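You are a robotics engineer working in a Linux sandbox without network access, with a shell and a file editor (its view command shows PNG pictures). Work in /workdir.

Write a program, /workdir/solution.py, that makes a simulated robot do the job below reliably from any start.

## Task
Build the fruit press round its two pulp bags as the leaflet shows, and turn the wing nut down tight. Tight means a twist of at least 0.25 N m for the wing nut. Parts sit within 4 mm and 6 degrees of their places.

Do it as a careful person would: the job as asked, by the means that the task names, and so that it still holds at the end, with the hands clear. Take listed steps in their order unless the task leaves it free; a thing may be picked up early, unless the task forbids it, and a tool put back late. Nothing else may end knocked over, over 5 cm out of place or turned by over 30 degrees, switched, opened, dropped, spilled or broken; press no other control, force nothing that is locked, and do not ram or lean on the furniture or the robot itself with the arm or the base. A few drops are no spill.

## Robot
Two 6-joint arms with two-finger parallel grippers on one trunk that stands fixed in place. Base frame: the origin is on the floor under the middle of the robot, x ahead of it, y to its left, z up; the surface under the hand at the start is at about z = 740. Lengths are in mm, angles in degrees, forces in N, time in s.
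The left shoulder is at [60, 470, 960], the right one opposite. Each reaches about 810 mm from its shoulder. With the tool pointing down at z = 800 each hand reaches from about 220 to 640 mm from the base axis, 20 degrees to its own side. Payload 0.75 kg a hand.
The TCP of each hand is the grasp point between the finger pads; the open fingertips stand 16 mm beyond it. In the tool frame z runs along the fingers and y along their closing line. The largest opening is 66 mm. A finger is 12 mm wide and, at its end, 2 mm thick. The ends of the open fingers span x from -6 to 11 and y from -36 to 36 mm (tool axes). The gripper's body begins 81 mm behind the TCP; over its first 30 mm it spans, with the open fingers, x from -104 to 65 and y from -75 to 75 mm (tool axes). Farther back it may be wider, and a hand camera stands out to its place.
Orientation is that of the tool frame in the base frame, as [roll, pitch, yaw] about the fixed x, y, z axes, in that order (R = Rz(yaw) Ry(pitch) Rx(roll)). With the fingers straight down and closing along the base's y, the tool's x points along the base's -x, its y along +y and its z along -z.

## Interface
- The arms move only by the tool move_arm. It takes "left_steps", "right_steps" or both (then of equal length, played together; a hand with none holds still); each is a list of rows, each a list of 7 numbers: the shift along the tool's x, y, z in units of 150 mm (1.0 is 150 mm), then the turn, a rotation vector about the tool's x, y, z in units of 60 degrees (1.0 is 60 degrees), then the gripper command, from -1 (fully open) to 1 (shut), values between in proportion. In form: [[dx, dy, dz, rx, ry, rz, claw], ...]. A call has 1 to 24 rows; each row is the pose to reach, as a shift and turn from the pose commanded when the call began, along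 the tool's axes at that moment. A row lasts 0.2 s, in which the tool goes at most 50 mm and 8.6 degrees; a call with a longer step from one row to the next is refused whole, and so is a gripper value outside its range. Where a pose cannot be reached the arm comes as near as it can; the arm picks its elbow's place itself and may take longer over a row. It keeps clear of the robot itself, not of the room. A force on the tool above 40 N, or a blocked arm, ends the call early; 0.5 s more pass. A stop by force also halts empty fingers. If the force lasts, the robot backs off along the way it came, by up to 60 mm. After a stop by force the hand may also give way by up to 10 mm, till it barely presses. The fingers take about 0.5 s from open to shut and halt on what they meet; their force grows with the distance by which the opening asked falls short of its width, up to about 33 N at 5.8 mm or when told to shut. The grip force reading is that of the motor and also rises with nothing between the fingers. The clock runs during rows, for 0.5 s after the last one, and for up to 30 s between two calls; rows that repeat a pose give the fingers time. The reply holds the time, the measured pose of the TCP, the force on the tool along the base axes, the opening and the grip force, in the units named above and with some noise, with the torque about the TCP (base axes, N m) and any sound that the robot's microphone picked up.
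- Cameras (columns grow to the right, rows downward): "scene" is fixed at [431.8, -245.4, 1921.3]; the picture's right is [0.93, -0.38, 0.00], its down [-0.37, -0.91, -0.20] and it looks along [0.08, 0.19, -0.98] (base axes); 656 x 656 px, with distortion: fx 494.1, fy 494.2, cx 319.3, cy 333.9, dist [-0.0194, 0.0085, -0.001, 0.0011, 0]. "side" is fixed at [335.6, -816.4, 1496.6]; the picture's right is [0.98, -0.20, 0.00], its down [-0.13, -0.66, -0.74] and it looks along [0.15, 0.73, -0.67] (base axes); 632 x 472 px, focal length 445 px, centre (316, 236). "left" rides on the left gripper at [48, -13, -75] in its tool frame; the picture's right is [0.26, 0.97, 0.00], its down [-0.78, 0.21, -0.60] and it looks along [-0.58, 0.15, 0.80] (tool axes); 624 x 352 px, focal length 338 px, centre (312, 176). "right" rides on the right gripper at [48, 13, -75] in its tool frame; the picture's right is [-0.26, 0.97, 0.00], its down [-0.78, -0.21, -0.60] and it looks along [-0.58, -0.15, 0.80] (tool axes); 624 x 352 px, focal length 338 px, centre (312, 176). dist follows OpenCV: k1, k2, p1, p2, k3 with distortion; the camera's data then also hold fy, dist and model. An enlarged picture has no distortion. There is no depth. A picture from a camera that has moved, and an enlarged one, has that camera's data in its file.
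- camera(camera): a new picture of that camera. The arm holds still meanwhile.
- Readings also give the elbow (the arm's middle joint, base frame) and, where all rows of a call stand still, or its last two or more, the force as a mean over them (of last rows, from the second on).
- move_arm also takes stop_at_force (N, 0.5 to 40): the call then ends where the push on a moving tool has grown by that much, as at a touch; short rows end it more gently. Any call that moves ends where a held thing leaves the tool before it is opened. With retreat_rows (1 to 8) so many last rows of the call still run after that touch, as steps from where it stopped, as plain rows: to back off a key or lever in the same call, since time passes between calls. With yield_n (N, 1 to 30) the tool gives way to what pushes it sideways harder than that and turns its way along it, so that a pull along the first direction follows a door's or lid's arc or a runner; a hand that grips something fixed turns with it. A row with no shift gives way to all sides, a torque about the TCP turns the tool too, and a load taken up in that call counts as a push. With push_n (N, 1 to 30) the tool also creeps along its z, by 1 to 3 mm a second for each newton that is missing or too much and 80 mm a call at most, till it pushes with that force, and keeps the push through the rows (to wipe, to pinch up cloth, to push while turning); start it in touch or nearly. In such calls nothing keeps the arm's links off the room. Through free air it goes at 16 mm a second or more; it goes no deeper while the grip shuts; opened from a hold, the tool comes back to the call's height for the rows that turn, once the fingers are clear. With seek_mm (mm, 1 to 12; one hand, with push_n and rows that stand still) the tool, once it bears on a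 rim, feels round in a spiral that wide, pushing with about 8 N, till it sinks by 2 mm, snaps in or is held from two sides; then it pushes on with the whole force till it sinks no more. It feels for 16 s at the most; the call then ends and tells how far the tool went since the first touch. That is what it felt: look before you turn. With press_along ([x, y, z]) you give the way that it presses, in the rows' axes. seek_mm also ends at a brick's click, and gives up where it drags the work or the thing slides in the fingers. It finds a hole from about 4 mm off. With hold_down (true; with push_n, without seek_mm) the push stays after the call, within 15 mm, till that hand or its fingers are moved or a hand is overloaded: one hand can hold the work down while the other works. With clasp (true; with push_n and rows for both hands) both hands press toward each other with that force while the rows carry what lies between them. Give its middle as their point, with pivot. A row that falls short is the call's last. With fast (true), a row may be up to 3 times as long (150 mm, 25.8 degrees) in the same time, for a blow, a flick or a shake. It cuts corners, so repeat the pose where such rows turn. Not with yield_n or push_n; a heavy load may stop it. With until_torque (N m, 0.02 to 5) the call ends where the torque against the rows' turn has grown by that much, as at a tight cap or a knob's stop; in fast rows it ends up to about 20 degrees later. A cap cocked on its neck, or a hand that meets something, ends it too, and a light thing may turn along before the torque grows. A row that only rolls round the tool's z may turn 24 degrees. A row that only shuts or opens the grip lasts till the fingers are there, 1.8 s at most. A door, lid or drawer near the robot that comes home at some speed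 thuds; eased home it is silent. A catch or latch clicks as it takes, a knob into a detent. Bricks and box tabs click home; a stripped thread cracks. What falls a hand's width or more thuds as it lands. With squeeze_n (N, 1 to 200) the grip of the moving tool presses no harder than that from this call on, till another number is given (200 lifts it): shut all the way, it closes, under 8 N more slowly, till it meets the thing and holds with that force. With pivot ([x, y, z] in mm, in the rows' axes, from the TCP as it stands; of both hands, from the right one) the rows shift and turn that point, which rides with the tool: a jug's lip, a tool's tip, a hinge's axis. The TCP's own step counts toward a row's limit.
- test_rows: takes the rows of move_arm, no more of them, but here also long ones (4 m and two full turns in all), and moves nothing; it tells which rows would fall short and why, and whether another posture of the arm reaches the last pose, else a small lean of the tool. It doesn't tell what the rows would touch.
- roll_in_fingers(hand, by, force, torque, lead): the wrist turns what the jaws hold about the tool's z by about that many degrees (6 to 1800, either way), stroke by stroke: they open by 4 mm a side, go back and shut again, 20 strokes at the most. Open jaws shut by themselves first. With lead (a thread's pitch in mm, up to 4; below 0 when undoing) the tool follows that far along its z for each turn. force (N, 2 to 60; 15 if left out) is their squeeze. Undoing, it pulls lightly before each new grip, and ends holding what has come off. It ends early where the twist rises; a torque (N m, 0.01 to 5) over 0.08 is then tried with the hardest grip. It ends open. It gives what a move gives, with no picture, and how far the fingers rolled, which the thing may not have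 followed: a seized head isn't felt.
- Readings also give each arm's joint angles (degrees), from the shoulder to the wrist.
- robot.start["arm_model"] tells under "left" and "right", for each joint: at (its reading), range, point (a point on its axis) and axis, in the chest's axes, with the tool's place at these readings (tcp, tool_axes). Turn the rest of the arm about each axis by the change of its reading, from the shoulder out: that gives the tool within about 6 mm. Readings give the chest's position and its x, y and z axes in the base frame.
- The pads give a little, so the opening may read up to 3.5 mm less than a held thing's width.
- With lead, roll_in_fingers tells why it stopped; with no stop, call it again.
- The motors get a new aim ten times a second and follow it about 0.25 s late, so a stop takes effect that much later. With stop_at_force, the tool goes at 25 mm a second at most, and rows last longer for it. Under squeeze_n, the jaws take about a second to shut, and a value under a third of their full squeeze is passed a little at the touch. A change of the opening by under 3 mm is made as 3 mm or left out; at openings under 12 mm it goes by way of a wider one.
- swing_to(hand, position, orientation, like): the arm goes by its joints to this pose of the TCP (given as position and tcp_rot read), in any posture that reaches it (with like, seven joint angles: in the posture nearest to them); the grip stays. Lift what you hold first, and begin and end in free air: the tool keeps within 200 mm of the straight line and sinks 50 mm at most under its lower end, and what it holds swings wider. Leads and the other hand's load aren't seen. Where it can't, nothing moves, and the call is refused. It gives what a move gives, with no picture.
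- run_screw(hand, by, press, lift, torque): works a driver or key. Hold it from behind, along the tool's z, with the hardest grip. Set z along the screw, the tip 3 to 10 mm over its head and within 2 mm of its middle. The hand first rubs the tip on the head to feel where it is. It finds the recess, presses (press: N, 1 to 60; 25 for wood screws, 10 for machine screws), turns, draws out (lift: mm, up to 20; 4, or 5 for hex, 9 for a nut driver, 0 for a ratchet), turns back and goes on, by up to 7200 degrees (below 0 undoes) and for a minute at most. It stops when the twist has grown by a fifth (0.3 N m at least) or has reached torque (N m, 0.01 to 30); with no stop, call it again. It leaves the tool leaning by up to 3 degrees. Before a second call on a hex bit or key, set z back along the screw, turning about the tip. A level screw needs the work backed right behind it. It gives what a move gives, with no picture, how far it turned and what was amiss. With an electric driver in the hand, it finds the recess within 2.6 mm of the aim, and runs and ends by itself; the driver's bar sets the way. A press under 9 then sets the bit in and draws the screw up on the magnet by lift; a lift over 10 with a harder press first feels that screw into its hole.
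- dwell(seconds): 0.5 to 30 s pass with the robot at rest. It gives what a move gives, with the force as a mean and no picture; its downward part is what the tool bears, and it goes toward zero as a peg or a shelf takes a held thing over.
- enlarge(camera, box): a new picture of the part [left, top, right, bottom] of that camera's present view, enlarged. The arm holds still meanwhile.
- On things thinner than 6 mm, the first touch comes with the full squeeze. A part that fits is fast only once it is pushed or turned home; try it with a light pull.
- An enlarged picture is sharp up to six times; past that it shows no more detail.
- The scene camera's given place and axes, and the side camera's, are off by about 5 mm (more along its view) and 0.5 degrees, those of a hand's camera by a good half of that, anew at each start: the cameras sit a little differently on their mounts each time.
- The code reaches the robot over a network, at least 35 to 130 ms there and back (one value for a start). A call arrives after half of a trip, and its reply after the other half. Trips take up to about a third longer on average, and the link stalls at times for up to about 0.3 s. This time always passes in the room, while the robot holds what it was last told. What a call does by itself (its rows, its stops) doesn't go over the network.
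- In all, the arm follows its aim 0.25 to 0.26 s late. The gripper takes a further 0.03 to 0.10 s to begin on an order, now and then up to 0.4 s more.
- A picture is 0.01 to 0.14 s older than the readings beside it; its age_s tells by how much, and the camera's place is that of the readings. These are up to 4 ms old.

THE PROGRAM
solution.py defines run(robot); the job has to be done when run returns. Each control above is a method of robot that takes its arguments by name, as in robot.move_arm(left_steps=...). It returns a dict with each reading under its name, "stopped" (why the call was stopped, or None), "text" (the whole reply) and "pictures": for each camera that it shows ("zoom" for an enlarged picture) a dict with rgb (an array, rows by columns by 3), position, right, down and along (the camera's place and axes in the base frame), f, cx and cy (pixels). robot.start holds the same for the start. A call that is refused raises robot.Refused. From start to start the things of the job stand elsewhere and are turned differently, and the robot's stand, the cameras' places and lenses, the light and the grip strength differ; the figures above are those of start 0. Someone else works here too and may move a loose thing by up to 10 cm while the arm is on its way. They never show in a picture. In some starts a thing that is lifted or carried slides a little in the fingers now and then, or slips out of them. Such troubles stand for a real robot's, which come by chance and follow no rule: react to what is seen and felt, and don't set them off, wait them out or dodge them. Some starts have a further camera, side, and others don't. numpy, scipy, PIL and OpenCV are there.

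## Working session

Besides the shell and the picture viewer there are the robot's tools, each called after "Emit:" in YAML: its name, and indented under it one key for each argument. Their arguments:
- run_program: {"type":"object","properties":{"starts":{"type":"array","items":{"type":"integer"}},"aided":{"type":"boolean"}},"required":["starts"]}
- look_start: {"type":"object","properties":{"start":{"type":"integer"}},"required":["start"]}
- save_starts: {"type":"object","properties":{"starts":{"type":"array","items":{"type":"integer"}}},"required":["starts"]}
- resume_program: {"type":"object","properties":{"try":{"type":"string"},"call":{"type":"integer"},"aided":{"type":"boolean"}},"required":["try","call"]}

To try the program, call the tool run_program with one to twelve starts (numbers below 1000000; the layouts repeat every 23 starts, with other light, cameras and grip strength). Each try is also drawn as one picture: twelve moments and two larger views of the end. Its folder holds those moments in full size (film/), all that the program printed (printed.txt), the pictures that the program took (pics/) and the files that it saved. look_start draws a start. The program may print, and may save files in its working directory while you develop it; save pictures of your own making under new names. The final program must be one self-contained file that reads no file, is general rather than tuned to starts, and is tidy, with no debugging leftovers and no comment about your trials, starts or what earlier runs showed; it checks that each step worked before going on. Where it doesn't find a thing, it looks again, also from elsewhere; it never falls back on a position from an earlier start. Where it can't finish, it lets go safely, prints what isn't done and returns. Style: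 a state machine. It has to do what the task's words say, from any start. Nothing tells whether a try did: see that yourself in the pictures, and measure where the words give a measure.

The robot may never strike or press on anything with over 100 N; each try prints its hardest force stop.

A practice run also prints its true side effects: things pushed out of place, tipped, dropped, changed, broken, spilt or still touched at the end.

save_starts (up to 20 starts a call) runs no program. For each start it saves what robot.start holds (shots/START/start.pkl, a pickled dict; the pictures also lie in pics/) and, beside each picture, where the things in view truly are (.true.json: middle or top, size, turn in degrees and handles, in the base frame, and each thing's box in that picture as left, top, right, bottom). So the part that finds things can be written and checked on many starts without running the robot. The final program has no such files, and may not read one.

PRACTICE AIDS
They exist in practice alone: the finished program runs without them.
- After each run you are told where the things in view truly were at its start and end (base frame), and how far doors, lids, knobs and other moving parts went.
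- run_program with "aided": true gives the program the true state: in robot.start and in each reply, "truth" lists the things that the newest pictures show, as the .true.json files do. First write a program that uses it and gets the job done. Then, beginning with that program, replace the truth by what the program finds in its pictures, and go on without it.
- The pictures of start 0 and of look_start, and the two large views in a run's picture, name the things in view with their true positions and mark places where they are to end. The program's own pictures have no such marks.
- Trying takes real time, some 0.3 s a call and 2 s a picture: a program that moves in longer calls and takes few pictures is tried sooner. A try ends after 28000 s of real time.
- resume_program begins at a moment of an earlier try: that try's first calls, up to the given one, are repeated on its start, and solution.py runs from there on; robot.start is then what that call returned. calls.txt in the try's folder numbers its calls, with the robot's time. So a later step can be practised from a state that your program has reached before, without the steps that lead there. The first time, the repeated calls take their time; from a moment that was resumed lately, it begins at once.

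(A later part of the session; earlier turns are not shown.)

```bash
cd /workdir && cat src/40_arm_model.py src/45_arm.py
```

```text
# ---------------------------------------------------------------- the arms' geometry

HANDS = ("left", "right")
SIDE = {"left": 1, "right": -1}
OTHER = {"left": "right", "right": "left"}
OFFSET, UPPER_ARM, FOREARM, HAND = 59.55, 300.0, 300.0, 199.75
LOWEST = np.array([-175, -103, 21, -177, -103, -177.0])
HIGHEST = np.array([175, 70, 177, 177, 125, 177.0])
PARKED = np.array([0, -60, 122, 0, 112, 0.0])
FULL_OPENING = 66.0


def links(hand, q):
    """The frames of the six joints and of the tool, in the robot's base frame."""
    side = SIDE[hand]
    T = shift((60, 470 * side, 960))
    frames = []
    for joint, (step, axis) in enumerate((((0, 0, 0), -side * Z), ((0, 0, 0), Y), ((OFFSET, 0, UPPER_ARM), Y),
                                          ((0, 0, 0), -side * X), ((FOREARM, 0, 0), Y), ((0, 0, 0), -side * X))):
        T = T @ pose(rot(np.multiply.outer(q[..., joint] - 90 * (joint == 2), axis)), step)
        frames.append(T)
    return frames + [T @ pose(rot(90 * Y), HAND * X)]


def forward(hand, q):
    return links(hand, q)[-1]


def axes(hand, frames):
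    """The direction and a point of each joint's axis."""
    signs = (-SIDE[hand], 1, 1, -SIDE[hand], 1, -SIDE[hand])
    return (np.stack([s * T[..., :3, c] for T, s, c in zip(frames, signs, (2, 1, 1, 0, 1, 0))], -2),
            np.stack([T[..., :3, 3] for T in frames[:6]], -2))


def jacobian(hand, q):
    """Shift of the TCP and turn of the tool for one degree of each joint, along the base axes."""
    frames = links(hand, q)
    axis, point = axes(hand, frames)
    lever = np.radians(np.cross(axis, frames[-1][..., None, :3, 3] - point))
    return np.concatenate([lever, axis], -1).swapaxes(-1, -2)


def gravity(hand, q, load=0.0):
    """The torque (N m) of the links' weight and of a load (kg) at the TCP about each joint."""
    frames = links(hand, q)
    axis, point = axes(hand, frames)
    torque = np.zeros(q.shape)
    for joint, mass, place in ((1, 0.79, (21, 0, 226)), (3, 0.73, (187, 0, 0)), (5, 0.96, (103, 0, 18)),
                               (5, load, (HAND, 0, 0))):
        lever = apply(frames[joint], np.array([place], float)) - point
        moment = lever[..., 0] * axis[..., 1] - lever[..., 1] * axis[..., 0]
        torque[..., :joint + 1] += 9.81e-3 * mass * moment[..., :joint + 1]
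    return torque


def inverse(hand, T):
    """Both wrist postures (second last axis) for tool poses in the base frame; NaN beyond reach."""
    side = -SIDE[hand]
    wrist = T[..., :3, 3] - HAND * T[..., :3, 2] - (60, -470 * side, 960)
    span, upper = np.linalg.norm(wrist, axis=-1), np.hypot(OFFSET, UPPER_ARM)
    crook = np.arctan2(OFFSET, UPPER_ARM)
    waist = np.arctan2(wrist[..., 1], wrist[..., 0])
    with np.errstate(invalid="ignore"):
        shoulder = (np.arccos(wrist[..., 2] / span) - crook
                    - np.arccos((upper ** 2 + span ** 2 - FOREARM ** 2) / (2 * upper * span)))
        elbow = np.pi + crook - np.arccos((upper ** 2 + FOREARM ** 2 - span ** 2) / (2 * upper * FOREARM))
    forearm = (rot(np.multiply.outer(np.degrees(waist), Z))
               @ rot(np.multiply.outer(np.degrees(shoulder + elbow) - 90, Y)))
    M = forearm.swapaxes(-1, -2) @ T[..., :3, :3] @ rot(-90 * Y)
    return np.degrees(np.stack([np.stack([
        side * waist, shoulder, elbow, side * np.arctan2(flip * M[..., 1, 0], -flip * M[..., 2, 0]),
        flip * np.arccos(np.clip(M[..., 0, 0], -1, 1)), side * np.arctan2(flip * M[..., 0, 1], flip * M[..., 0, 2]),
    ], -1) for flip in (1, -1)], -2))


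def joints_near(hand, q, T):
    """The joint angles close to q that give the tool pose T (base frame)."""
    for _ in range(3):
        now, J = forward(hand, q), jacobian(hand, q)
        error = np.append(T[:3, 3] - now[:3, 3], twist(T @ inv(now))[3:])
        q = q + np.linalg.solve(J.T @ J + 0.002 * np.eye(6), J.T @ error)
    return q


class Calibration:
    """Where an arm truly is for its joint readings, learnt from the poses that its camera finds.

    The unknowns are the pose of the arm's base, an offset of each joint, how far the joints
    bend under weight, and the camera's seat on the hand.
    """
    SIGMAS = np.array([11, 11, 4, 0.5, 0.5, 0.9, 0.6, 0.6, 0.8, 3.5, 2.2, 4.5, 0.02, 0.03, 0.1, 0.1,
                       3, 3, 3, 0.35, 0.35, 0.35])
    SCATTER = spread([0.35] * 3 + [0.08] * 3)

    def __init__(self, hand, mount):
        self.hand, self.base, self.given_mount = hand, np.eye(4), mount
        self.values = np.zeros(len(self.SIGMAS))
        self.covariance = spread(self.SIGMAS)
        self.sightings = []

    def placement(self, values):
        shoulder = shift((60, 470 * SIDE[self.hand], 960))
        return self.base @ shoulder @ motion(values[..., :6]) @ inv(shoulder)

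    def bend(self, q, values):
        softness = np.zeros(values.shape[:-1] + (6,))
        softness[..., 1:5] = values[..., 12:16]
        return values[..., 6:12] + softness * (gravity(self.hand, q) - [0, 7, 4, 0, 0, 0])

    @property
    def mount(self):
        return self.given_mount @ motion(self.values[16:])

    def frames(self, q):
        placement = self.placement(self.values)
        return [placement @ T for T in links(self.hand, q + self.bend(q, self.values))]

    def tool(self, q):
        return self.frames(q)[-1]

    def joints(self, T):
        """The readings (two wrist postures) at which the tool has the world pose T; NaN where it cannot."""
        q = inverse(self.hand, inv(self.placement(self.values)) @ T)
        q = (q - self.bend(q, self.values) + 180) % 360 - 180
        return np.where(((q > LOWEST) & (q < HIGHEST)).all(-1, keepdims=True), q, np.nan)

    def camera(self, q):
        """The camera's poses at the readings q, and how they change with each unknown."""
        values = self.values + 1e-3 * np.vstack([np.zeros(len(self.values)), np.eye(len(self.values))])[:, None]
        T = (self.placement(values) @ forward(self.hand, q + self.bend(q, values))
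             @ self.given_mount @ motion(values[..., 16:]))
        return T[0], twist(inv(T[0]) @ T[1:]).transpose(1, 2, 0) / 1e-3

    def expect(self, q):
        """The camera's pose at the readings q, with its covariance."""
        T, J = self.camera(q[None])
        return T[0], J[0] @ self.covariance @ J[0].T + self.SCATTER

    def learn(self, q, T, information):
        weight = information @ np.linalg.inv(np.eye(6) + self.SCATTER @ information)
        self.sightings = self.sightings[:10] + self.sightings[10:][-40:] + [(q, T, weight)]
        readings, found, weights = map(np.array, zip(*self.sightings))
        prior = np.linalg.inv(spread(self.SIGMAS))
        for step in range(3):
            T, J = self.camera(readings)
            error = twist(inv(T) @ found)[..., None]
            misfit = error.swapaxes(1, 2) @ weights @ error
            weighted = J.swapaxes(1, 2) @ weights / (1 + misfit * (step > 0) / 20)
            self.covariance = np.linalg.inv((weighted @ J).sum(0) + prior)
            self.values = self.values + self.covariance @ ((weighted @ error).sum(0)[:, 0] - prior @ self.values)


# ---------------------------------------------------------------- the hands' shape

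# The outline of a finger: for each z, from and to which x it goes and its outer face beyond the pad's.
FINGER = np.array([(16, 0.5, 10.5, 2), (0, -6, 11.5, 9), (-35, -19, 17, 23), (-62, -27, 28, 26), (-78, -20, 22, 26)])
FINGER_SLANT = 0.085
PAD = np.array([5.5, 0, 11])


def finger_points(zs, across):
    """Points on the inner and outer face of the finger on the +y side, with the jaws shut."""
    low, high, outer = (np.interp(-zs, -FINGER[:, 0], FINGER[:, i]) for i in (1, 2, 3))
    return np.array([(x, y, z) for z, a, b, o in zip(zs, low, high, outer)
                     for x in np.linspace(a, b, across) for y in (FINGER_SLANT * (16 - z), o)])


FINGER_SOLID = Solids.union(Solids.hull(finger_points(FINGER[i:i + 2, 0], 2)) for i in range(len(FINGER) - 1))
HAND_SOLID = Solids.union([Solids.box((-33, 30), (-75, 75), (-106, -78)), Solids.box((-104, -33), (-22, 22), (-130, -85)),
                           Solids.box((-36, 30), (-38, 38), (-215, -106)), Solids.box((25, 65), (-25, 25), (-92, -69))])
FOREARM_SOLID = Solids.box((0, FOREARM + 20), (-32, 32), (-32, 32))
UPPER_ARM_SOLID = Solids.box((-40, 80), (-45, 45), (-60, UPPER_ARM + 30))


def finger_solids(opening):
    finger = FINGER_SOLID.at(shift(opening / 2 * Y))
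    return finger + finger.at(np.diag([1.0, -1, 1, 1]))


def fill_hand():
    """Balls that fill a gripper with a margin: x, y, z, radius and the side of the jaw that they ride on."""
    dots = np.vstack([finger_points(np.array([16, 10, 3, -5.0]), 2), finger_points(np.array([-14, -24, -34.0]), 3),
                      finger_points(np.array([-46, -58, -70.0]), 4)])
    balls = [(x, side * y, z, 0.5 + 0.05 * (16 - z), side) for x, y, z in dots for side in (1, -1)]
    balls += [(x, y, -92, 21, 0) for x in (-17, 14) for y in np.linspace(-63, 63, 7)]
    balls += [(x, y, z, 22, 0) for x, z in ((-89, -99), (-92, -117), (-70, -107)) for y in (-9, 9)]
    balls += [(53, y, -80, 18, 0) for y in (-13, 13)]
    return np.array(balls + [(-45, 0, -116, 22, 0), (-5, 0, -120, 33, 0), (0, 0, -155, 47, 0), (0, 0, -195, 41, 0)])


HAND_BALLS = fill_hand()
FOREARM_BALLS = np.array([(x, 0, 0, 38) for x in range(0, 281, 40)], float)


def hand_points(tools, opening):
    """The middles of a gripper's balls, for tool poses and openings."""
    return apply(tools, HAND_BALLS[:, :3] + np.multiply.outer(opening / 2, np.outer(HAND_BALLS[:, 4], Y)))


# ---------------------------------------------------------------- driving an arm

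def read_pose(reply, hand):
    return pose(Rotation.from_euler("xyz", reply[f"{hand}_tcp_rot"], degrees=True).as_matrix(), reply[f"{hand}_position"])


class Slack:
    """How far the soft joints come to rest from their aim: they sag under weight and stick within a band.

    A Kalman filter for each joint follows an offset and the width of that band.
    """
    SAG = np.array([0, 0.135, 0.11, 0.2, 0.1, 0.2])
    SOFTNESS = np.degrees(1 / np.array([65, 120, 150, 20, 60, 15]))
    NOISE = np.array([0.07, 0.14, 0.22, 0.14, 0.2, 0.25])
    DRIFT = np.array([0.0003, 0.002, 0.002, 0.001, 0.001, 0.001])

    def __init__(self, hand):
        self.hand, self.weight = hand, 0.0
        self.state = np.column_stack([np.zeros(6), [0.12, 0.85, 0.35, 0.33, 0.33, 0.2]])
        self.covariance = np.array([spread([sigma, sigma]) for sigma in self.NOISE])

    def carry(self, weight):
        self.covariance[:, 0, 0] += (self.SOFTNESS * [0, 2, 1, 0.3, 0.5, 0.1] * (weight - self.weight)) ** 2
        self.weight = weight

    def ways(self, change):
        return np.clip(change / self.NOISE, -1, 1)

    def lag(self, q, change):
        """Reading minus aim, at the end of a change of the joints."""
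        own = gravity(self.hand, q)
        sag = self.SAG * own + self.SOFTNESS * (gravity(self.hand, q, self.weight) - own)
        return sag + self.state[:, 0] - self.state[:, 1] * self.ways(change)

    def learn(self, aim, q, change, travel):
        self.covariance[:, 0, 0] += np.minimum(self.DRIFT * travel, self.NOISE) ** 2 + (0.25 * self.NOISE) ** 2
        row = np.column_stack([np.ones(6), -self.ways(change)])
        gain = (self.covariance @ row[..., None])[..., 0]
        variance = (gain * row).sum(1) + self.NOISE ** 2
        moved = np.abs(change) > self.NOISE
        self.state += gain * (moved * (q - aim - self.lag(q, change)) / variance)[:, None]
        self.covariance -= gain[:, :, None] * gain[:, None] * (moved / variance)[:, None, None]


class Arm:
    """One arm with its gripper and camera. What it holds is load, a Part whose pose is in the tool frame."""

    def __init__(self, robot, hand):
        self.robot, self.hand = robot, hand
        self.aim = read_pose(robot.start, hand)
        self.calibration = Calibration(hand, inv(self.aim) @ camera_pose(robot.start["pictures"][hand]))
        self.slack, self.claw, self.load, self.width = Slack(hand), -1.0, None, 0.0
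        self.read(robot.start)

    def read(self, reply):
        rough = np.delete(reply[f"{self.hand}_joint angles"], 2)
        self.q = joints_near(self.hand, rough, read_pose(reply, self.hand))
        self.opening = reply[f"{self.hand}_opening"]
        self.force, self.moment = np.array(reply[f"{self.hand}_contact_force"]), np.array(reply[f"{self.hand}_moment"])

    def call(self, control, **arguments):
        try:
            reply = control(**arguments)
        except self.robot.Refused as refusal:
            raise Trouble(f"the {self.hand} arm refused a move: {refusal}")
        self.read(reply)
        if reply["stopped"]:
            self.aim = forward(self.hand, self.q)
            raise Trouble(f"the {self.hand} arm stopped: {reply['stopped']}")

    @property
    def tool(self):
        return self.calibration.tool(self.q)

    @property
    def held(self):
        """The load where it is in the world."""
        return Part(self.load.kind, self.tool @ self.load.pose)

    def hold(self, load):
        self.load = load
        self.slack.carry(load.kind.weight if load else 0.0)

    def solids(self, q=None, opening=None):
        """The arm's bodies, without its load."""
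        frames = self.calibration.frames(self.q if q is None else q)
        hand = finger_solids(self.opening if opening is None else opening) + HAND_SOLID
        return hand.at(frames[6]) + FOREARM_SOLID.at(frames[2]) + UPPER_ARM_SOLID.at(frames[1])

    def room(self, q, obstacles, most=30.0):
        """How far the hand, its load and the forearm are from the obstacles at the readings q."""
        frames = self.calibration.frames(q)
        points = [hand_points(frames[6], self.opening), apply(frames[2], FOREARM_BALLS[:, :3])]
        radii = [HAND_BALLS[:, 3], FOREARM_BALLS[:, 3]]
        if self.load:
            points.append(apply(frames[6] @ self.load.pose, self.load.kind.dots))
            radii.append(np.zeros(len(self.load.kind.dots)))
        return obstacles.gap(np.concatenate(points, -2), np.concatenate(radii), most).min(-1)

    def joints(self, T, near):
        """The readings for a tool pose, in the wrist posture of the readings near."""
        both = self.calibration.joints(T)
        apart = np.nan_to_num(np.abs(both - near).max(-1), nan=np.inf)
        if apart.min() > 90:
            raise Trouble(f"a pose is out of the {self.hand} arm's reach")
        return both[apart.argmin()]

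    def swing(self, q):
        """Goes to the readings q by the joints, in halves where the tool would sweep far or sink."""
        way = forward(self.hand, np.linspace(self.q, q, 9))[:, :3, 3]
        if (np.linalg.norm(way - np.linspace(way[0], way[-1], 9), axis=1).max() > 150
                or way[:, 2].min() < way[[0, -1], 2].min() - 30):
            self.swing((self.q + q) / 2)
            return self.swing(q)
        aim = q - self.slack.lag(q, q - self.q)
        T = forward(self.hand, aim)
        self.call(self.robot.swing_to, hand=self.hand, position=T[:3, 3].tolist(), like=np.insert(aim, 2, 0).tolist(),
                  orientation=Rotation.from_matrix(T[:3, :3]).as_euler("xyz", degrees=True).tolist())
        self.aim = T

    def play(self, aims, **options):
        for first in range(0, len(aims), 24):
            steps = twist(inv(self.aim) @ aims[first:first + 24]) / [150, 150, 150, 60, 60, 60]
            rows = np.c_[steps, np.full(len(steps), self.claw)].tolist()
            self.call(self.robot.move_arm, **{f"{self.hand}_steps": rows}, **options)
            self.aim = aims[first:first + 24][-1]

    def glide(self, *tools, pace=14.0, free=True):
        """Moves the tool on straight lines through world poses, by pace mm a row. Free: it touches nothing."""
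        path, changes, here = [self.q], [], self.tool
        for T in tools:
            step, first = twist(inv(here) @ T), len(path) - 1
            count = int(max(np.linalg.norm(step[:3]) / pace, np.linalg.norm(step[3:]) / 4)) + 1
            for stop in between(here, T, np.arange(1, count + 1) / count):
                path.append(self.joints(stop, path[-1]))
                changes.append(path[-1] - path[max(first, len(path) - 1 - int(20 / pace + 1))])
            here = T
        aims = path[1:] - self.slack.lag(np.array(path[1:]), np.array(changes))
        self.play(forward(self.hand, np.vstack([aims, aims[-1]])))
        if free:
            self.slack.learn(aims[-1], self.q, changes[-1], np.abs(path[-1] - path[0]).sum())

    def miss(self, T, point):
        """Where a point (tool frame) is, from where it would be with the tool at T."""
        return (self.tool - T)[:3] @ np.append(point, 1)

    def settle(self, T, point, tolerance, tries=4):
        """Aims at T again until a point (tool frame) is near enough; height counts less."""
        for _ in range(tries):
            if np.linalg.norm(self.miss(T, point) * [1, 1, 0.4]) < tolerance:
                break
            self.glide(T)

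    def set_jaws(self, opening, squeeze=200):
        self.claw = float(np.clip(1 - 2 * opening / FULL_OPENING, -1, 1))
        self.play(np.array([self.aim] * 2), squeeze_n=squeeze)

    def picture(self, cover=Solids()):
        """A view from the hand's camera, placed by the calibration."""
        picture = self.robot.camera(camera=self.hand)["pictures"][self.hand]
        self.q = joints_near(self.hand, self.q, camera_pose(picture) @ inv(self.calibration.given_mount))
        view = View.of(picture, np.eye(4))
        view.q, view.opening, view.others = self.q, self.opening, cover
        return self.place(view)

    def place(self, view):
        """Gives one of this arm's views the pose that the calibration expects."""
        view.T, view.doubt = self.calibration.expect(view.q)
        view.cover = finger_solids(view.opening).grown(2).at(self.calibration.tool(view.q)) + view.others
        return view

    def calibrate(self, view, cover):
        """Learns from the fixed things in one of this arm's views; tells whether it showed them clearly."""
        fit = locate_camera(self.place(view), cover)
        if fit:
            self.calibration.learn(view.q, view.T, fit.information)
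            view.cover = finger_solids(view.opening).grown(2).at(view.T @ inv(self.calibration.mount)) + view.others
        return fit is not None
```

```bash
cd /workdir && cat src/50_planner.py src/55_leaflet.py
```

```text
# ---------------------------------------------------------------- planning moves

STAND_OFF, LET_GO, PASSING = 5.0, 2.5, 5.0
AROUND = heading(np.arange(0, 360, 18))


def comfort(q):
    """Zero for an easy posture, less near a straight elbow or wrist or a joint's end, -inf for none."""
    elbow, wrist = q[..., 2], np.abs(q[..., 4])
    spare = np.minimum(q - LOWEST, HIGHEST - q).min(-1)
    strain = np.maximum(45 - elbow, 0) / 7 + np.maximum(30 - wrist, 0) / 5 + np.maximum(15 - spare, 0) / 5
    return np.where((spare > 5) & (wrist > 12), -strain, -np.inf)


def postures(arm, tools):
    """The joint angles along short tool paths (path, stop) in both wrist postures, and each path's comfort."""
    q = arm.calibration.joints(tools)
    return q, np.where((np.abs(np.diff(q, axis=1)) > 50).any((1, 3)), -np.inf, comfort(q).min(1))


def hand_room(tools, openings, obstacles, most=5.0):
    """How far a gripper is from the obstacles; its fingertips may brush the ground."""
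    points = hand_points(tools, openings)
    ground = GROUND.gap(points, HAND_BALLS[:, 3], most).min(-1)
    return np.minimum(obstacles.gap(points, HAND_BALLS[:, 3], most).min(-1), 4 + 2 * ground)


def appraise(arm, tools, openings, obstacles):
    """A score for each short tool path (path, stop), with the joint angles at its first stop."""
    q, ease = postures(arm, tools)
    ease = ease - 0.002 * np.abs(np.nan_to_num(q[:, 0] - arm.q)).max(-1)
    openings, room = np.broadcast_to(openings, tools.shape[:2]), np.where(np.isfinite(ease).any(1), 5.0, 0.0)
    for stop in range(tools.shape[1]):
        live = room > 0
        room[live] = np.minimum(room[live], hand_room(tools[live, stop], openings[live, stop], obstacles))
    return np.where(room > 0, ease.max(1) + room, -np.inf), q[np.arange(len(q)), 0, ease.argmax(1)]


def ranked(scores, most):
    """The indices of the best finite scores."""
    order = np.argsort(-scores)[:most]
    return order[np.isfinite(scores[order])]


class Way:
    """A way out of a tight spot: two shifts from it, and the joint angles at the spot and after each shift."""

    def __init__(self, shifts, q, score):
        self.shifts, self.q, self.score = shifts, q, score

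    def outward(self, tool):
        return shift(self.shifts) @ tool


def way_out(arm, tool, q, opening, obstacles, liked, load=None):
    """The roomiest Way from a tool pose, in one of the liked directions if they are free; None if there is none."""
    posture, obstacles = int(q[4] < 0), obstacles + GROUND
    points, radii = hand_points(tool, opening), HAND_BALLS[:, 3]
    if load:
        points = np.vstack([points, apply(tool @ load.pose, load.kind.dots)])
        radii = np.append(radii, np.zeros(len(load.kind.dots)))
    sunk = np.minimum(obstacles.gap(points, radii, 0), 0)
    first_choice = [[35 * way, 70 * way] for way in unit(liked)]
    others = [[50 * way, 115 * way] for way in unit([*liked, *(AROUND[::2] + 3 * Z)])]
    others += [[35 * way, 70 * way] for way in unit([*(AROUND + 0.3 * Z), *(AROUND + 1.3 * Z)])]
    others += [[far * way + 2 * Z, (far + 10) * way + 56 * Z] for far in (28, 65) for way in AROUND]
    for shifts in (np.array(first_choice), np.array(others)):
        first, last = shifts[:, :1], shifts[:, 1:]
        stops = np.hstack([first * [[0.15], [0.4], [0.7], [1]], first + (last - first) * [[0.3], [0.65], [1]]])
        angles, ease = postures(arm, shift(np.hstack([0 * first, stops])) @ tool)
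        live = np.nonzero(np.isfinite(ease[:, posture]))[0]
        for stop in (1, 3):
            live = live[(obstacles.gap(points + stops[live, stop, None], radii, 0) - sunk).min(-1) > -1]
        gaps = (obstacles.gap(points + stops[live][:, :, None], radii, 25) - sunk).min(-1)
        wanted = 1 + 0.3 * np.linalg.norm(stops[live], axis=2)
        scores = 4 * (np.minimum(gaps / wanted, 1).mean(1) - 1) + 0.3 * ease[live, posture] - 0.2 * live / len(shifts)
        for i in ranked(np.where((gaps.min(1) > -1) & (gaps[:, -1] > 12), scores, -np.inf), 1):
            return Way(shifts[live[i]], angles[live[i], [0, 4, 7], posture], scores[i])
    return None


def passable(arm, corners, obstacles):
    """Whether the arm stays clear between postures; near the ends it may be as close as it is there."""
    q = np.vstack([np.linspace(a, b, int(np.abs(b - a).max() / 3) + 2) for a, b in zip(corners, corners[1:])])
    room = arm.room(q, obstacles)
    gone = np.append(0, np.cumsum(np.abs(np.diff(q, axis=0)) @ [8, 8, 6, 2, 3, 1]))
    return (room >= np.minimum(28, np.minimum(room[0] + 0.08 * gone, room[-1] + 0.08 * (gone[-1] - gone)) - 3)).all()


def route(arm, goal, obstacles):
    """Postures through which the arm can swing to the readings goal; None if none are found."""
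    start, lift, random = arm.q, np.array([0, -1, 0, 0, 0, 0.0]), np.random.default_rng(0)
    middle = (start + goal) / 2
    detours = [[]] + [[q + up * lift] for up in (8, 16, 28) for q in (start, goal, middle)]
    detours += [[start + a * lift, goal + b * lift] for a, b in ((8, 8), (16, 16), (6, 20), (20, 6), (28, 28))]
    detours += [[start + up * lift, middle + 25 * lift + random.normal(size=6) * [18, 12, 18, 25, 25, 25], goal + up * lift]
                for up in (8, 16, 3) * 14]
    for vias in detours:
        if all(((q > LOWEST) & (q < HIGHEST)).all() for q in vias) and passable(arm, [start, *vias, goal], obstacles):
            return [*vias, goal]
    return None


def viewpoint(arm, eyes, target, worth, obstacles):
    """The readings for the best place of the arm's camera to look at a target; worth rates the eyes."""
    along = unit(target - eyes)
    right = unit(np.cross(along, Z + 0.01 * X))
    cameras = pose(np.stack([right, np.cross(along, right), along], -1), eyes)
    q = arm.calibration.joints(cameras[:, None] @ turn(Z, np.arange(0, 360, 20)) @ inv(arm.calibration.mount))
    scores = comfort(q) - 0.01 * np.abs(np.nan_to_num(q - arm.q)).max(-1) - 2 * (q[..., 2] < 36)
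    for eye, usable in enumerate(np.isfinite(scores).any((1, 2))):
        scores[eye] += worth(eyes[eye]) if usable else 0
    best = q.reshape(-1, 6)[ranked(scores.ravel(), 400)]
    for some in np.array_split(best, 10):
        for q in some[arm.room(some, obstacles + GROUND) > 24]:
            return q
    return None


# ---------------------------------------------------------------- planning grasps

class Grasps:
    """The tool's poses in a part's frame that take hold of it: poses[twin, grasp], with widths and merits."""

    def __init__(self, kind):
        rows = [(pose(np.column_stack([np.cross(axis, np.roll(axis, 1)), axis, np.roll(axis, 1)]), middle)
                 @ turn(Y, lean) @ turn(Z, flip) @ shift(-PAD - shallow * Z), width, merit - shallow / 2)
                for axis, middle, width, merit in kind.pinches
                for lean in range(0, 360, 10) for flip in (0, 180) for shallow in (0, 3)]
        poses, widths, merits = map(np.array, zip(*rows))
        key = np.einsum("tgij,ij->tg", kind.twins[:, None] @ poses, np.sqrt(np.arange(2, 18)).reshape(4, 4)).min(0)
        keep = np.isin(np.arange(len(key)), np.unique(key.round(4), return_index=True)[1])
        keep &= kind.solids.gap(hand_points(poses, widths + 2 * STAND_OFF), HAND_BALLS[:, 3], 1).min(1) > 0
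        keep &= kind.solids.distance(hand_points(poses, widths), 1).min(1) > -1.5
        self.poses, self.widths, self.merits = kind.twins[:, None] @ poses[keep], widths[keep], merits[keep]

    @staticmethod
    @functools.cache
    def of(kind):
        return Grasps(kind)


class Job:
    """A place for a part. entry: how high above it the part is still free. drops: the heights above it
    at which the part may be let go, with their merits. play: how far off it may be aimed."""

    def __init__(self, kind, goal, entry, drops, play):
        self.kind, self.goal, self.entry, self.drops, self.play = kind, goal, entry, drops, play

    @property
    def poised(self):
        return self.entry + 4

    def appraise(self, arm, goals, grasps, widths, drop, obstacles):
        """Scores and joint angles for setting the part to goals with grasps, letting go at the height drop."""
        heights = [drop, self.poised, (drop + self.poised) / 2][:2 + (self.poised - drop > 40)]
        tools = shift(np.outer(heights, Z)) @ (goals @ grasps)[:, None]
        openings = np.reshape(widths, (-1, 1)) + 2 * LET_GO * (np.arange(len(heights)) == 0)
        return appraise(arm, tools, openings, obstacles)

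    def values(self, arm, obstacles):
        """How good each of the kind's grasps is for this job."""
        grasps = Grasps.of(self.kind)
        twins, count = grasps.poses.shape[:2]
        values = np.full(twins * count, -np.inf)
        for drop, merit in self.drops:
            left = values < merit + 3
            scores = self.appraise(arm, self.goal, grasps.poses.reshape(-1, 4, 4)[left],
                                   np.tile(grasps.widths, twins)[left], drop, obstacles)[0]
            values[left] = np.maximum(values[left], scores + merit)
        return values.reshape(twins, count).max(0) + grasps.merits


class Taking:
    """How an arm takes a part: the tool in the part's frame as it comes (approach) and once the jaws have
    squared the part (grasp), the opening before and the width after, and the way in."""

    def __init__(self, arm, part, approach, grasp, opening, width, q, score):
        self.arm, self.part, self.approach, self.grasp = arm, part, approach, grasp
        self.opening, self.width, self.q, self.score = opening, width, q, score
        self.way = None

    @property
    def tool(self):
        return self.part.pose @ self.approach

    def find_way(self, obstacles):
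        self.way = way_out(self.arm, self.tool, self.q, self.opening, obstacles + self.part.solids, backward(self.tool))
        return self.way is not None


class Putting:
    """How an arm sets a part down: the goal, the height of letting go, and the ways in and out."""

    def __init__(self, goal, drop, way_in, way_back, score):
        self.goal, self.drop, self.way_in, self.way_back, self.score = goal, drop, way_in, way_back, score


def backward(tool):
    """The directions in which open fingers best come and go; the first keeps the work in the camera's view."""
    return [0.35 * tool[:3, 0] - tool[:3, 2], -tool[:3, 2], Z]


def plan_putting(arm, load, width, job, obstacles):
    """The best Putting for a load as it is held; None if there is none."""
    goals, options = job.goal @ load.kind.twins, []
    for drop, merit in job.drops:
        scores, q = job.appraise(arm, goals, inv(load.pose), width, drop, obstacles)
        options += [(scores[i] + merit, goals[i], drop, q[i]) for i in ranked(scores, 3)]
    for score, goal, drop, q in sorted(options, key=lambda option: -option[0])[:5]:
        low, high = shift([drop * Z, job.poised * Z]) @ goal @ inv(load.pose)
        way_in = way_out(arm, high, q, width, obstacles, [Z], load)
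        way_back = way_in and way_out(arm, low, q, width + 2 * LET_GO, obstacles + load.kind.solids.at(goal), backward(low))
        if way_back:
            return Putting(goal, drop, way_in, way_back, score + way_in.score)
    return None


def plan_passing(giver, load, width, taker, values, obstacles):
    """Where a giver holds its load for the taker (readings), and the taker's Taking; None if there is no way."""
    grasps = Grasps.of(load.kind)
    twin, index = np.nonzero(np.broadcast_to(values > values.max() - 6, grasps.poses.shape[:2]))
    tools, openings = load.pose @ grasps.poses[twin, index], grasps.widths[index] + 2 * STAND_OFF
    hand, room = finger_solids(width + 2 * STAND_OFF) + HAND_SOLID, np.full(len(tools), 8.0)
    for back, away in ((0, 0), (25, 0), (0, 25), (60, 0), (0, 60)):
        live = room > 2
        points = hand_points(shift(away * Z) @ tools[live] @ shift(-back * Z), openings[live])
        room[live] = np.minimum(room[live], hand.gap(points, HAND_BALLS[:, 3], 8).min(1))
    worth = np.where(room > 2, values[index] + 0.6 * room - 2 * tools[:, 2, 2], -np.inf)

    spots = apply(giver.calibration.base, np.array(list(itertools.product((330, 380), (-70, 0, 70), (920, 1000)))))
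    turns = (turn(Z, -SIDE[giver.hand] * np.arange(-20, 141, 20))[:, None, None]
             @ turn(Y, np.arange(60, 181, 20))[:, None] @ turn(Z, np.arange(0, 360, 30))).reshape(-1, 4, 4)
    holds = shift(np.resize(spots, (len(turns) + 1, 3))[np.random.default_rng(0).permutation(len(turns))]) @ turns
    holds = holds @ shift(-load.middle)
    q_giver, ease = postures(giver, holds[:, None] @ shift([0 * Z, -60 * Z]))
    ease = ease - 0.006 * np.abs(np.nan_to_num(q_giver[:, 0] - giver.q)).max(-1)
    good = ranked(ease.max(1), len(holds))
    good = good[(hand_room(holds[good], width, obstacles, 25) > 24)
                & (obstacles.distance(apply(holds[good] @ load.pose, load.kind.outline), 30).min(1) > 25)]
    holds, q_giver, ease = holds[good], q_giver[good, 0, ease[good].argmax(1)], ease[good].max(1)

    for i in ranked(worth, 40)[::4]:
        scores, q_taker = appraise(taker, holds[:, None] @ tools[i] @ shift([0 * Z, -60 * Z]), openings[i], obstacles.grown(15))
        scores = scores + ease - 0.002 * holds[:, 2, 3]
        for k in ranked(scores, 3):
            grasp = grasps.poses[twin[i], index[i]]
            taking = Taking(taker, Part(load.kind, holds[k] @ load.pose), grasp, grasp, openings[i],
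                            grasps.widths[index[i]], q_taker[k], values[index[i]])
            if taking.find_way(obstacles + giver.solids(q_giver[k], width)):
                return q_giver[k], taking
    return None


def pinned(part, obstacles):
    """Whether something lies on a part or stands over it."""
    points = apply(part.pose, part.kind.dots)
    sunk = np.minimum(obstacles.distance(points, 0), 0)
    return (obstacles.distance(points + 9 * Z, 0) - sunk).min() < -2


def pick_options(arm, part, obstacles, yaw, lean, stand_off):
    """For each grasp of a part, the best way to come at it: score, tool pose, twin, opening and joint angles.

    The hand comes turned about the vertical by yaw, and leaning toward its shoulder by lean.
    """
    grasps, skew = Grasps.of(part.kind), np.hypot(yaw, lean)
    tools = part.pose @ grasps.poses
    if skew:
        outward = part.middle - arm.calibration.frames(arm.q)[0][:3, 3]
        pinches = tools @ shift(PAD)
        pinches[..., :3, :3] = rot(lean * unit(np.cross(outward, Z))) @ rot(yaw * Z) @ pinches[..., :3, :3]
        tools, obstacles = pinches @ shift(-PAD), obstacles + part.solids
    openings = np.minimum(grasps.widths + 2 * stand_off + 0.5 * skew, FULL_OPENING)
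    scores, q = appraise(arm, tools.reshape(-1, 1, 4, 4) @ shift([0 * Z, -25 * Z]),
                         np.tile(openings, len(tools))[:, None], obstacles)
    best = scores.reshape(tools.shape[:2]).argmax(0), np.arange(len(openings))
    return (scores.reshape(tools.shape[:2])[best] - 0.12 * abs(yaw) - 0.2 * lean, tools[best], grasps.poses[best],
            openings, q.reshape(tools.shape[:2] + (6,))[best])


SQUARE = [(0, 0, STAND_OFF)]
ASKEW = [(0, 0, 3)] + [(yaw, lean, 3) for yaw in (0, -13, 13, -26, 26) for lean in (0, 12, 24) if yaw or lean]


def plan_picking(arms, parts, job, values, surroundings, styles):
    """The best Taking of one of the parts that lets the job be done, if need be by way of the other hand.

    values[arm] rates the grasps for the job; surroundings(part) gives the obstacles without that part.
    """
    grasps, options = Grasps.of(job.kind), []
    for part, (arm, other), style in itertools.product(parts, (arms, arms[::-1]), styles):
        if np.linalg.norm(part.middle - arm.calibration.frames(arm.q)[0][:3, 3]) > 830:
            continue
        obstacles = surroundings(part)
        scores, tools, squared, openings, q = pick_options(arm, part, obstacles, *style)
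        scores = scores + 3 * min(part.quality, 0.7) - 10 * pinned(part, obstacles)
        for taker, total in ((None, scores + values[arm]), (other, scores + grasps.merits + values[other].max() - PASSING)):
            options += [(Taking(arm, part, inv(part.pose) @ tools[i], squared[i], openings[i], grasps.widths[i], q[i],
                                total[i]), taker) for i in ranked(total, 18)[::3]]
    for taking, taker in sorted(options, key=lambda option: -option[0].score)[:30]:
        arm, obstacles, load = taking.arm, surroundings(taking.part), Part(job.kind, inv(taking.grasp))
        if (taking.find_way(obstacles)
                and way_out(arm, taking.tool, taking.q, taking.width, obstacles, [Z], Part(job.kind, inv(taking.approach)))
                and (plan_passing(arm, load, taking.width, taker, values[taker], obstacles) if taker
                     else plan_putting(arm, load, taking.width, job, obstacles))):
            taking.passed = taker is not None
            return taking
    return None


# ---------------------------------------------------------------- the leaflet

def about_spindle(angle, radius, height):
    return turn(Z, angle) @ shift((radius, 0, height))


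SLOT_RADIUS = 59.6
LEAFLET = [
    Job(SLEEVE, about_spindle(0, 0, 859), 163, [(3, 0), (25, -1.5), (50, -4)], 0.8),
    *(Job(STAVE, about_spindle(angle, SLOT_RADIUS, 855), 24, [(2, 0), (10, -1), (14, -3)], 0.6)
      for angle in (18, -18, 54, -54, 90, -90, 126, -126, 162, -162)),
    Job(HOOP, about_spindle(0, 0, 910), 14, [(0, 0)], 0.8),
    *(Job(BAG, about_spindle(angle, 31.4, 862), 101, [(28, 0), (36, -1), (48, -3)], 1.0) for angle in (0, 180)),
    *(Job(BOARD, about_spindle(angle, 30.6, 916), 15, [(1, 0), (5, -1), (9, -2)], 1.0) for angle in (90, -90)),
    *(Job(BLOCK, about_spindle(angle, 21.5, 939), 2, [(0, 0)], 1.0) for angle in (0, 180)),
    Job(PLATE, about_spindle(0, 0, 957), 31, [(0, 0), (6, -1)], 0.8),
    Job(NUT, about_spindle(0, 0, 992), 3, [(0, 0)], 0.6),
]
```

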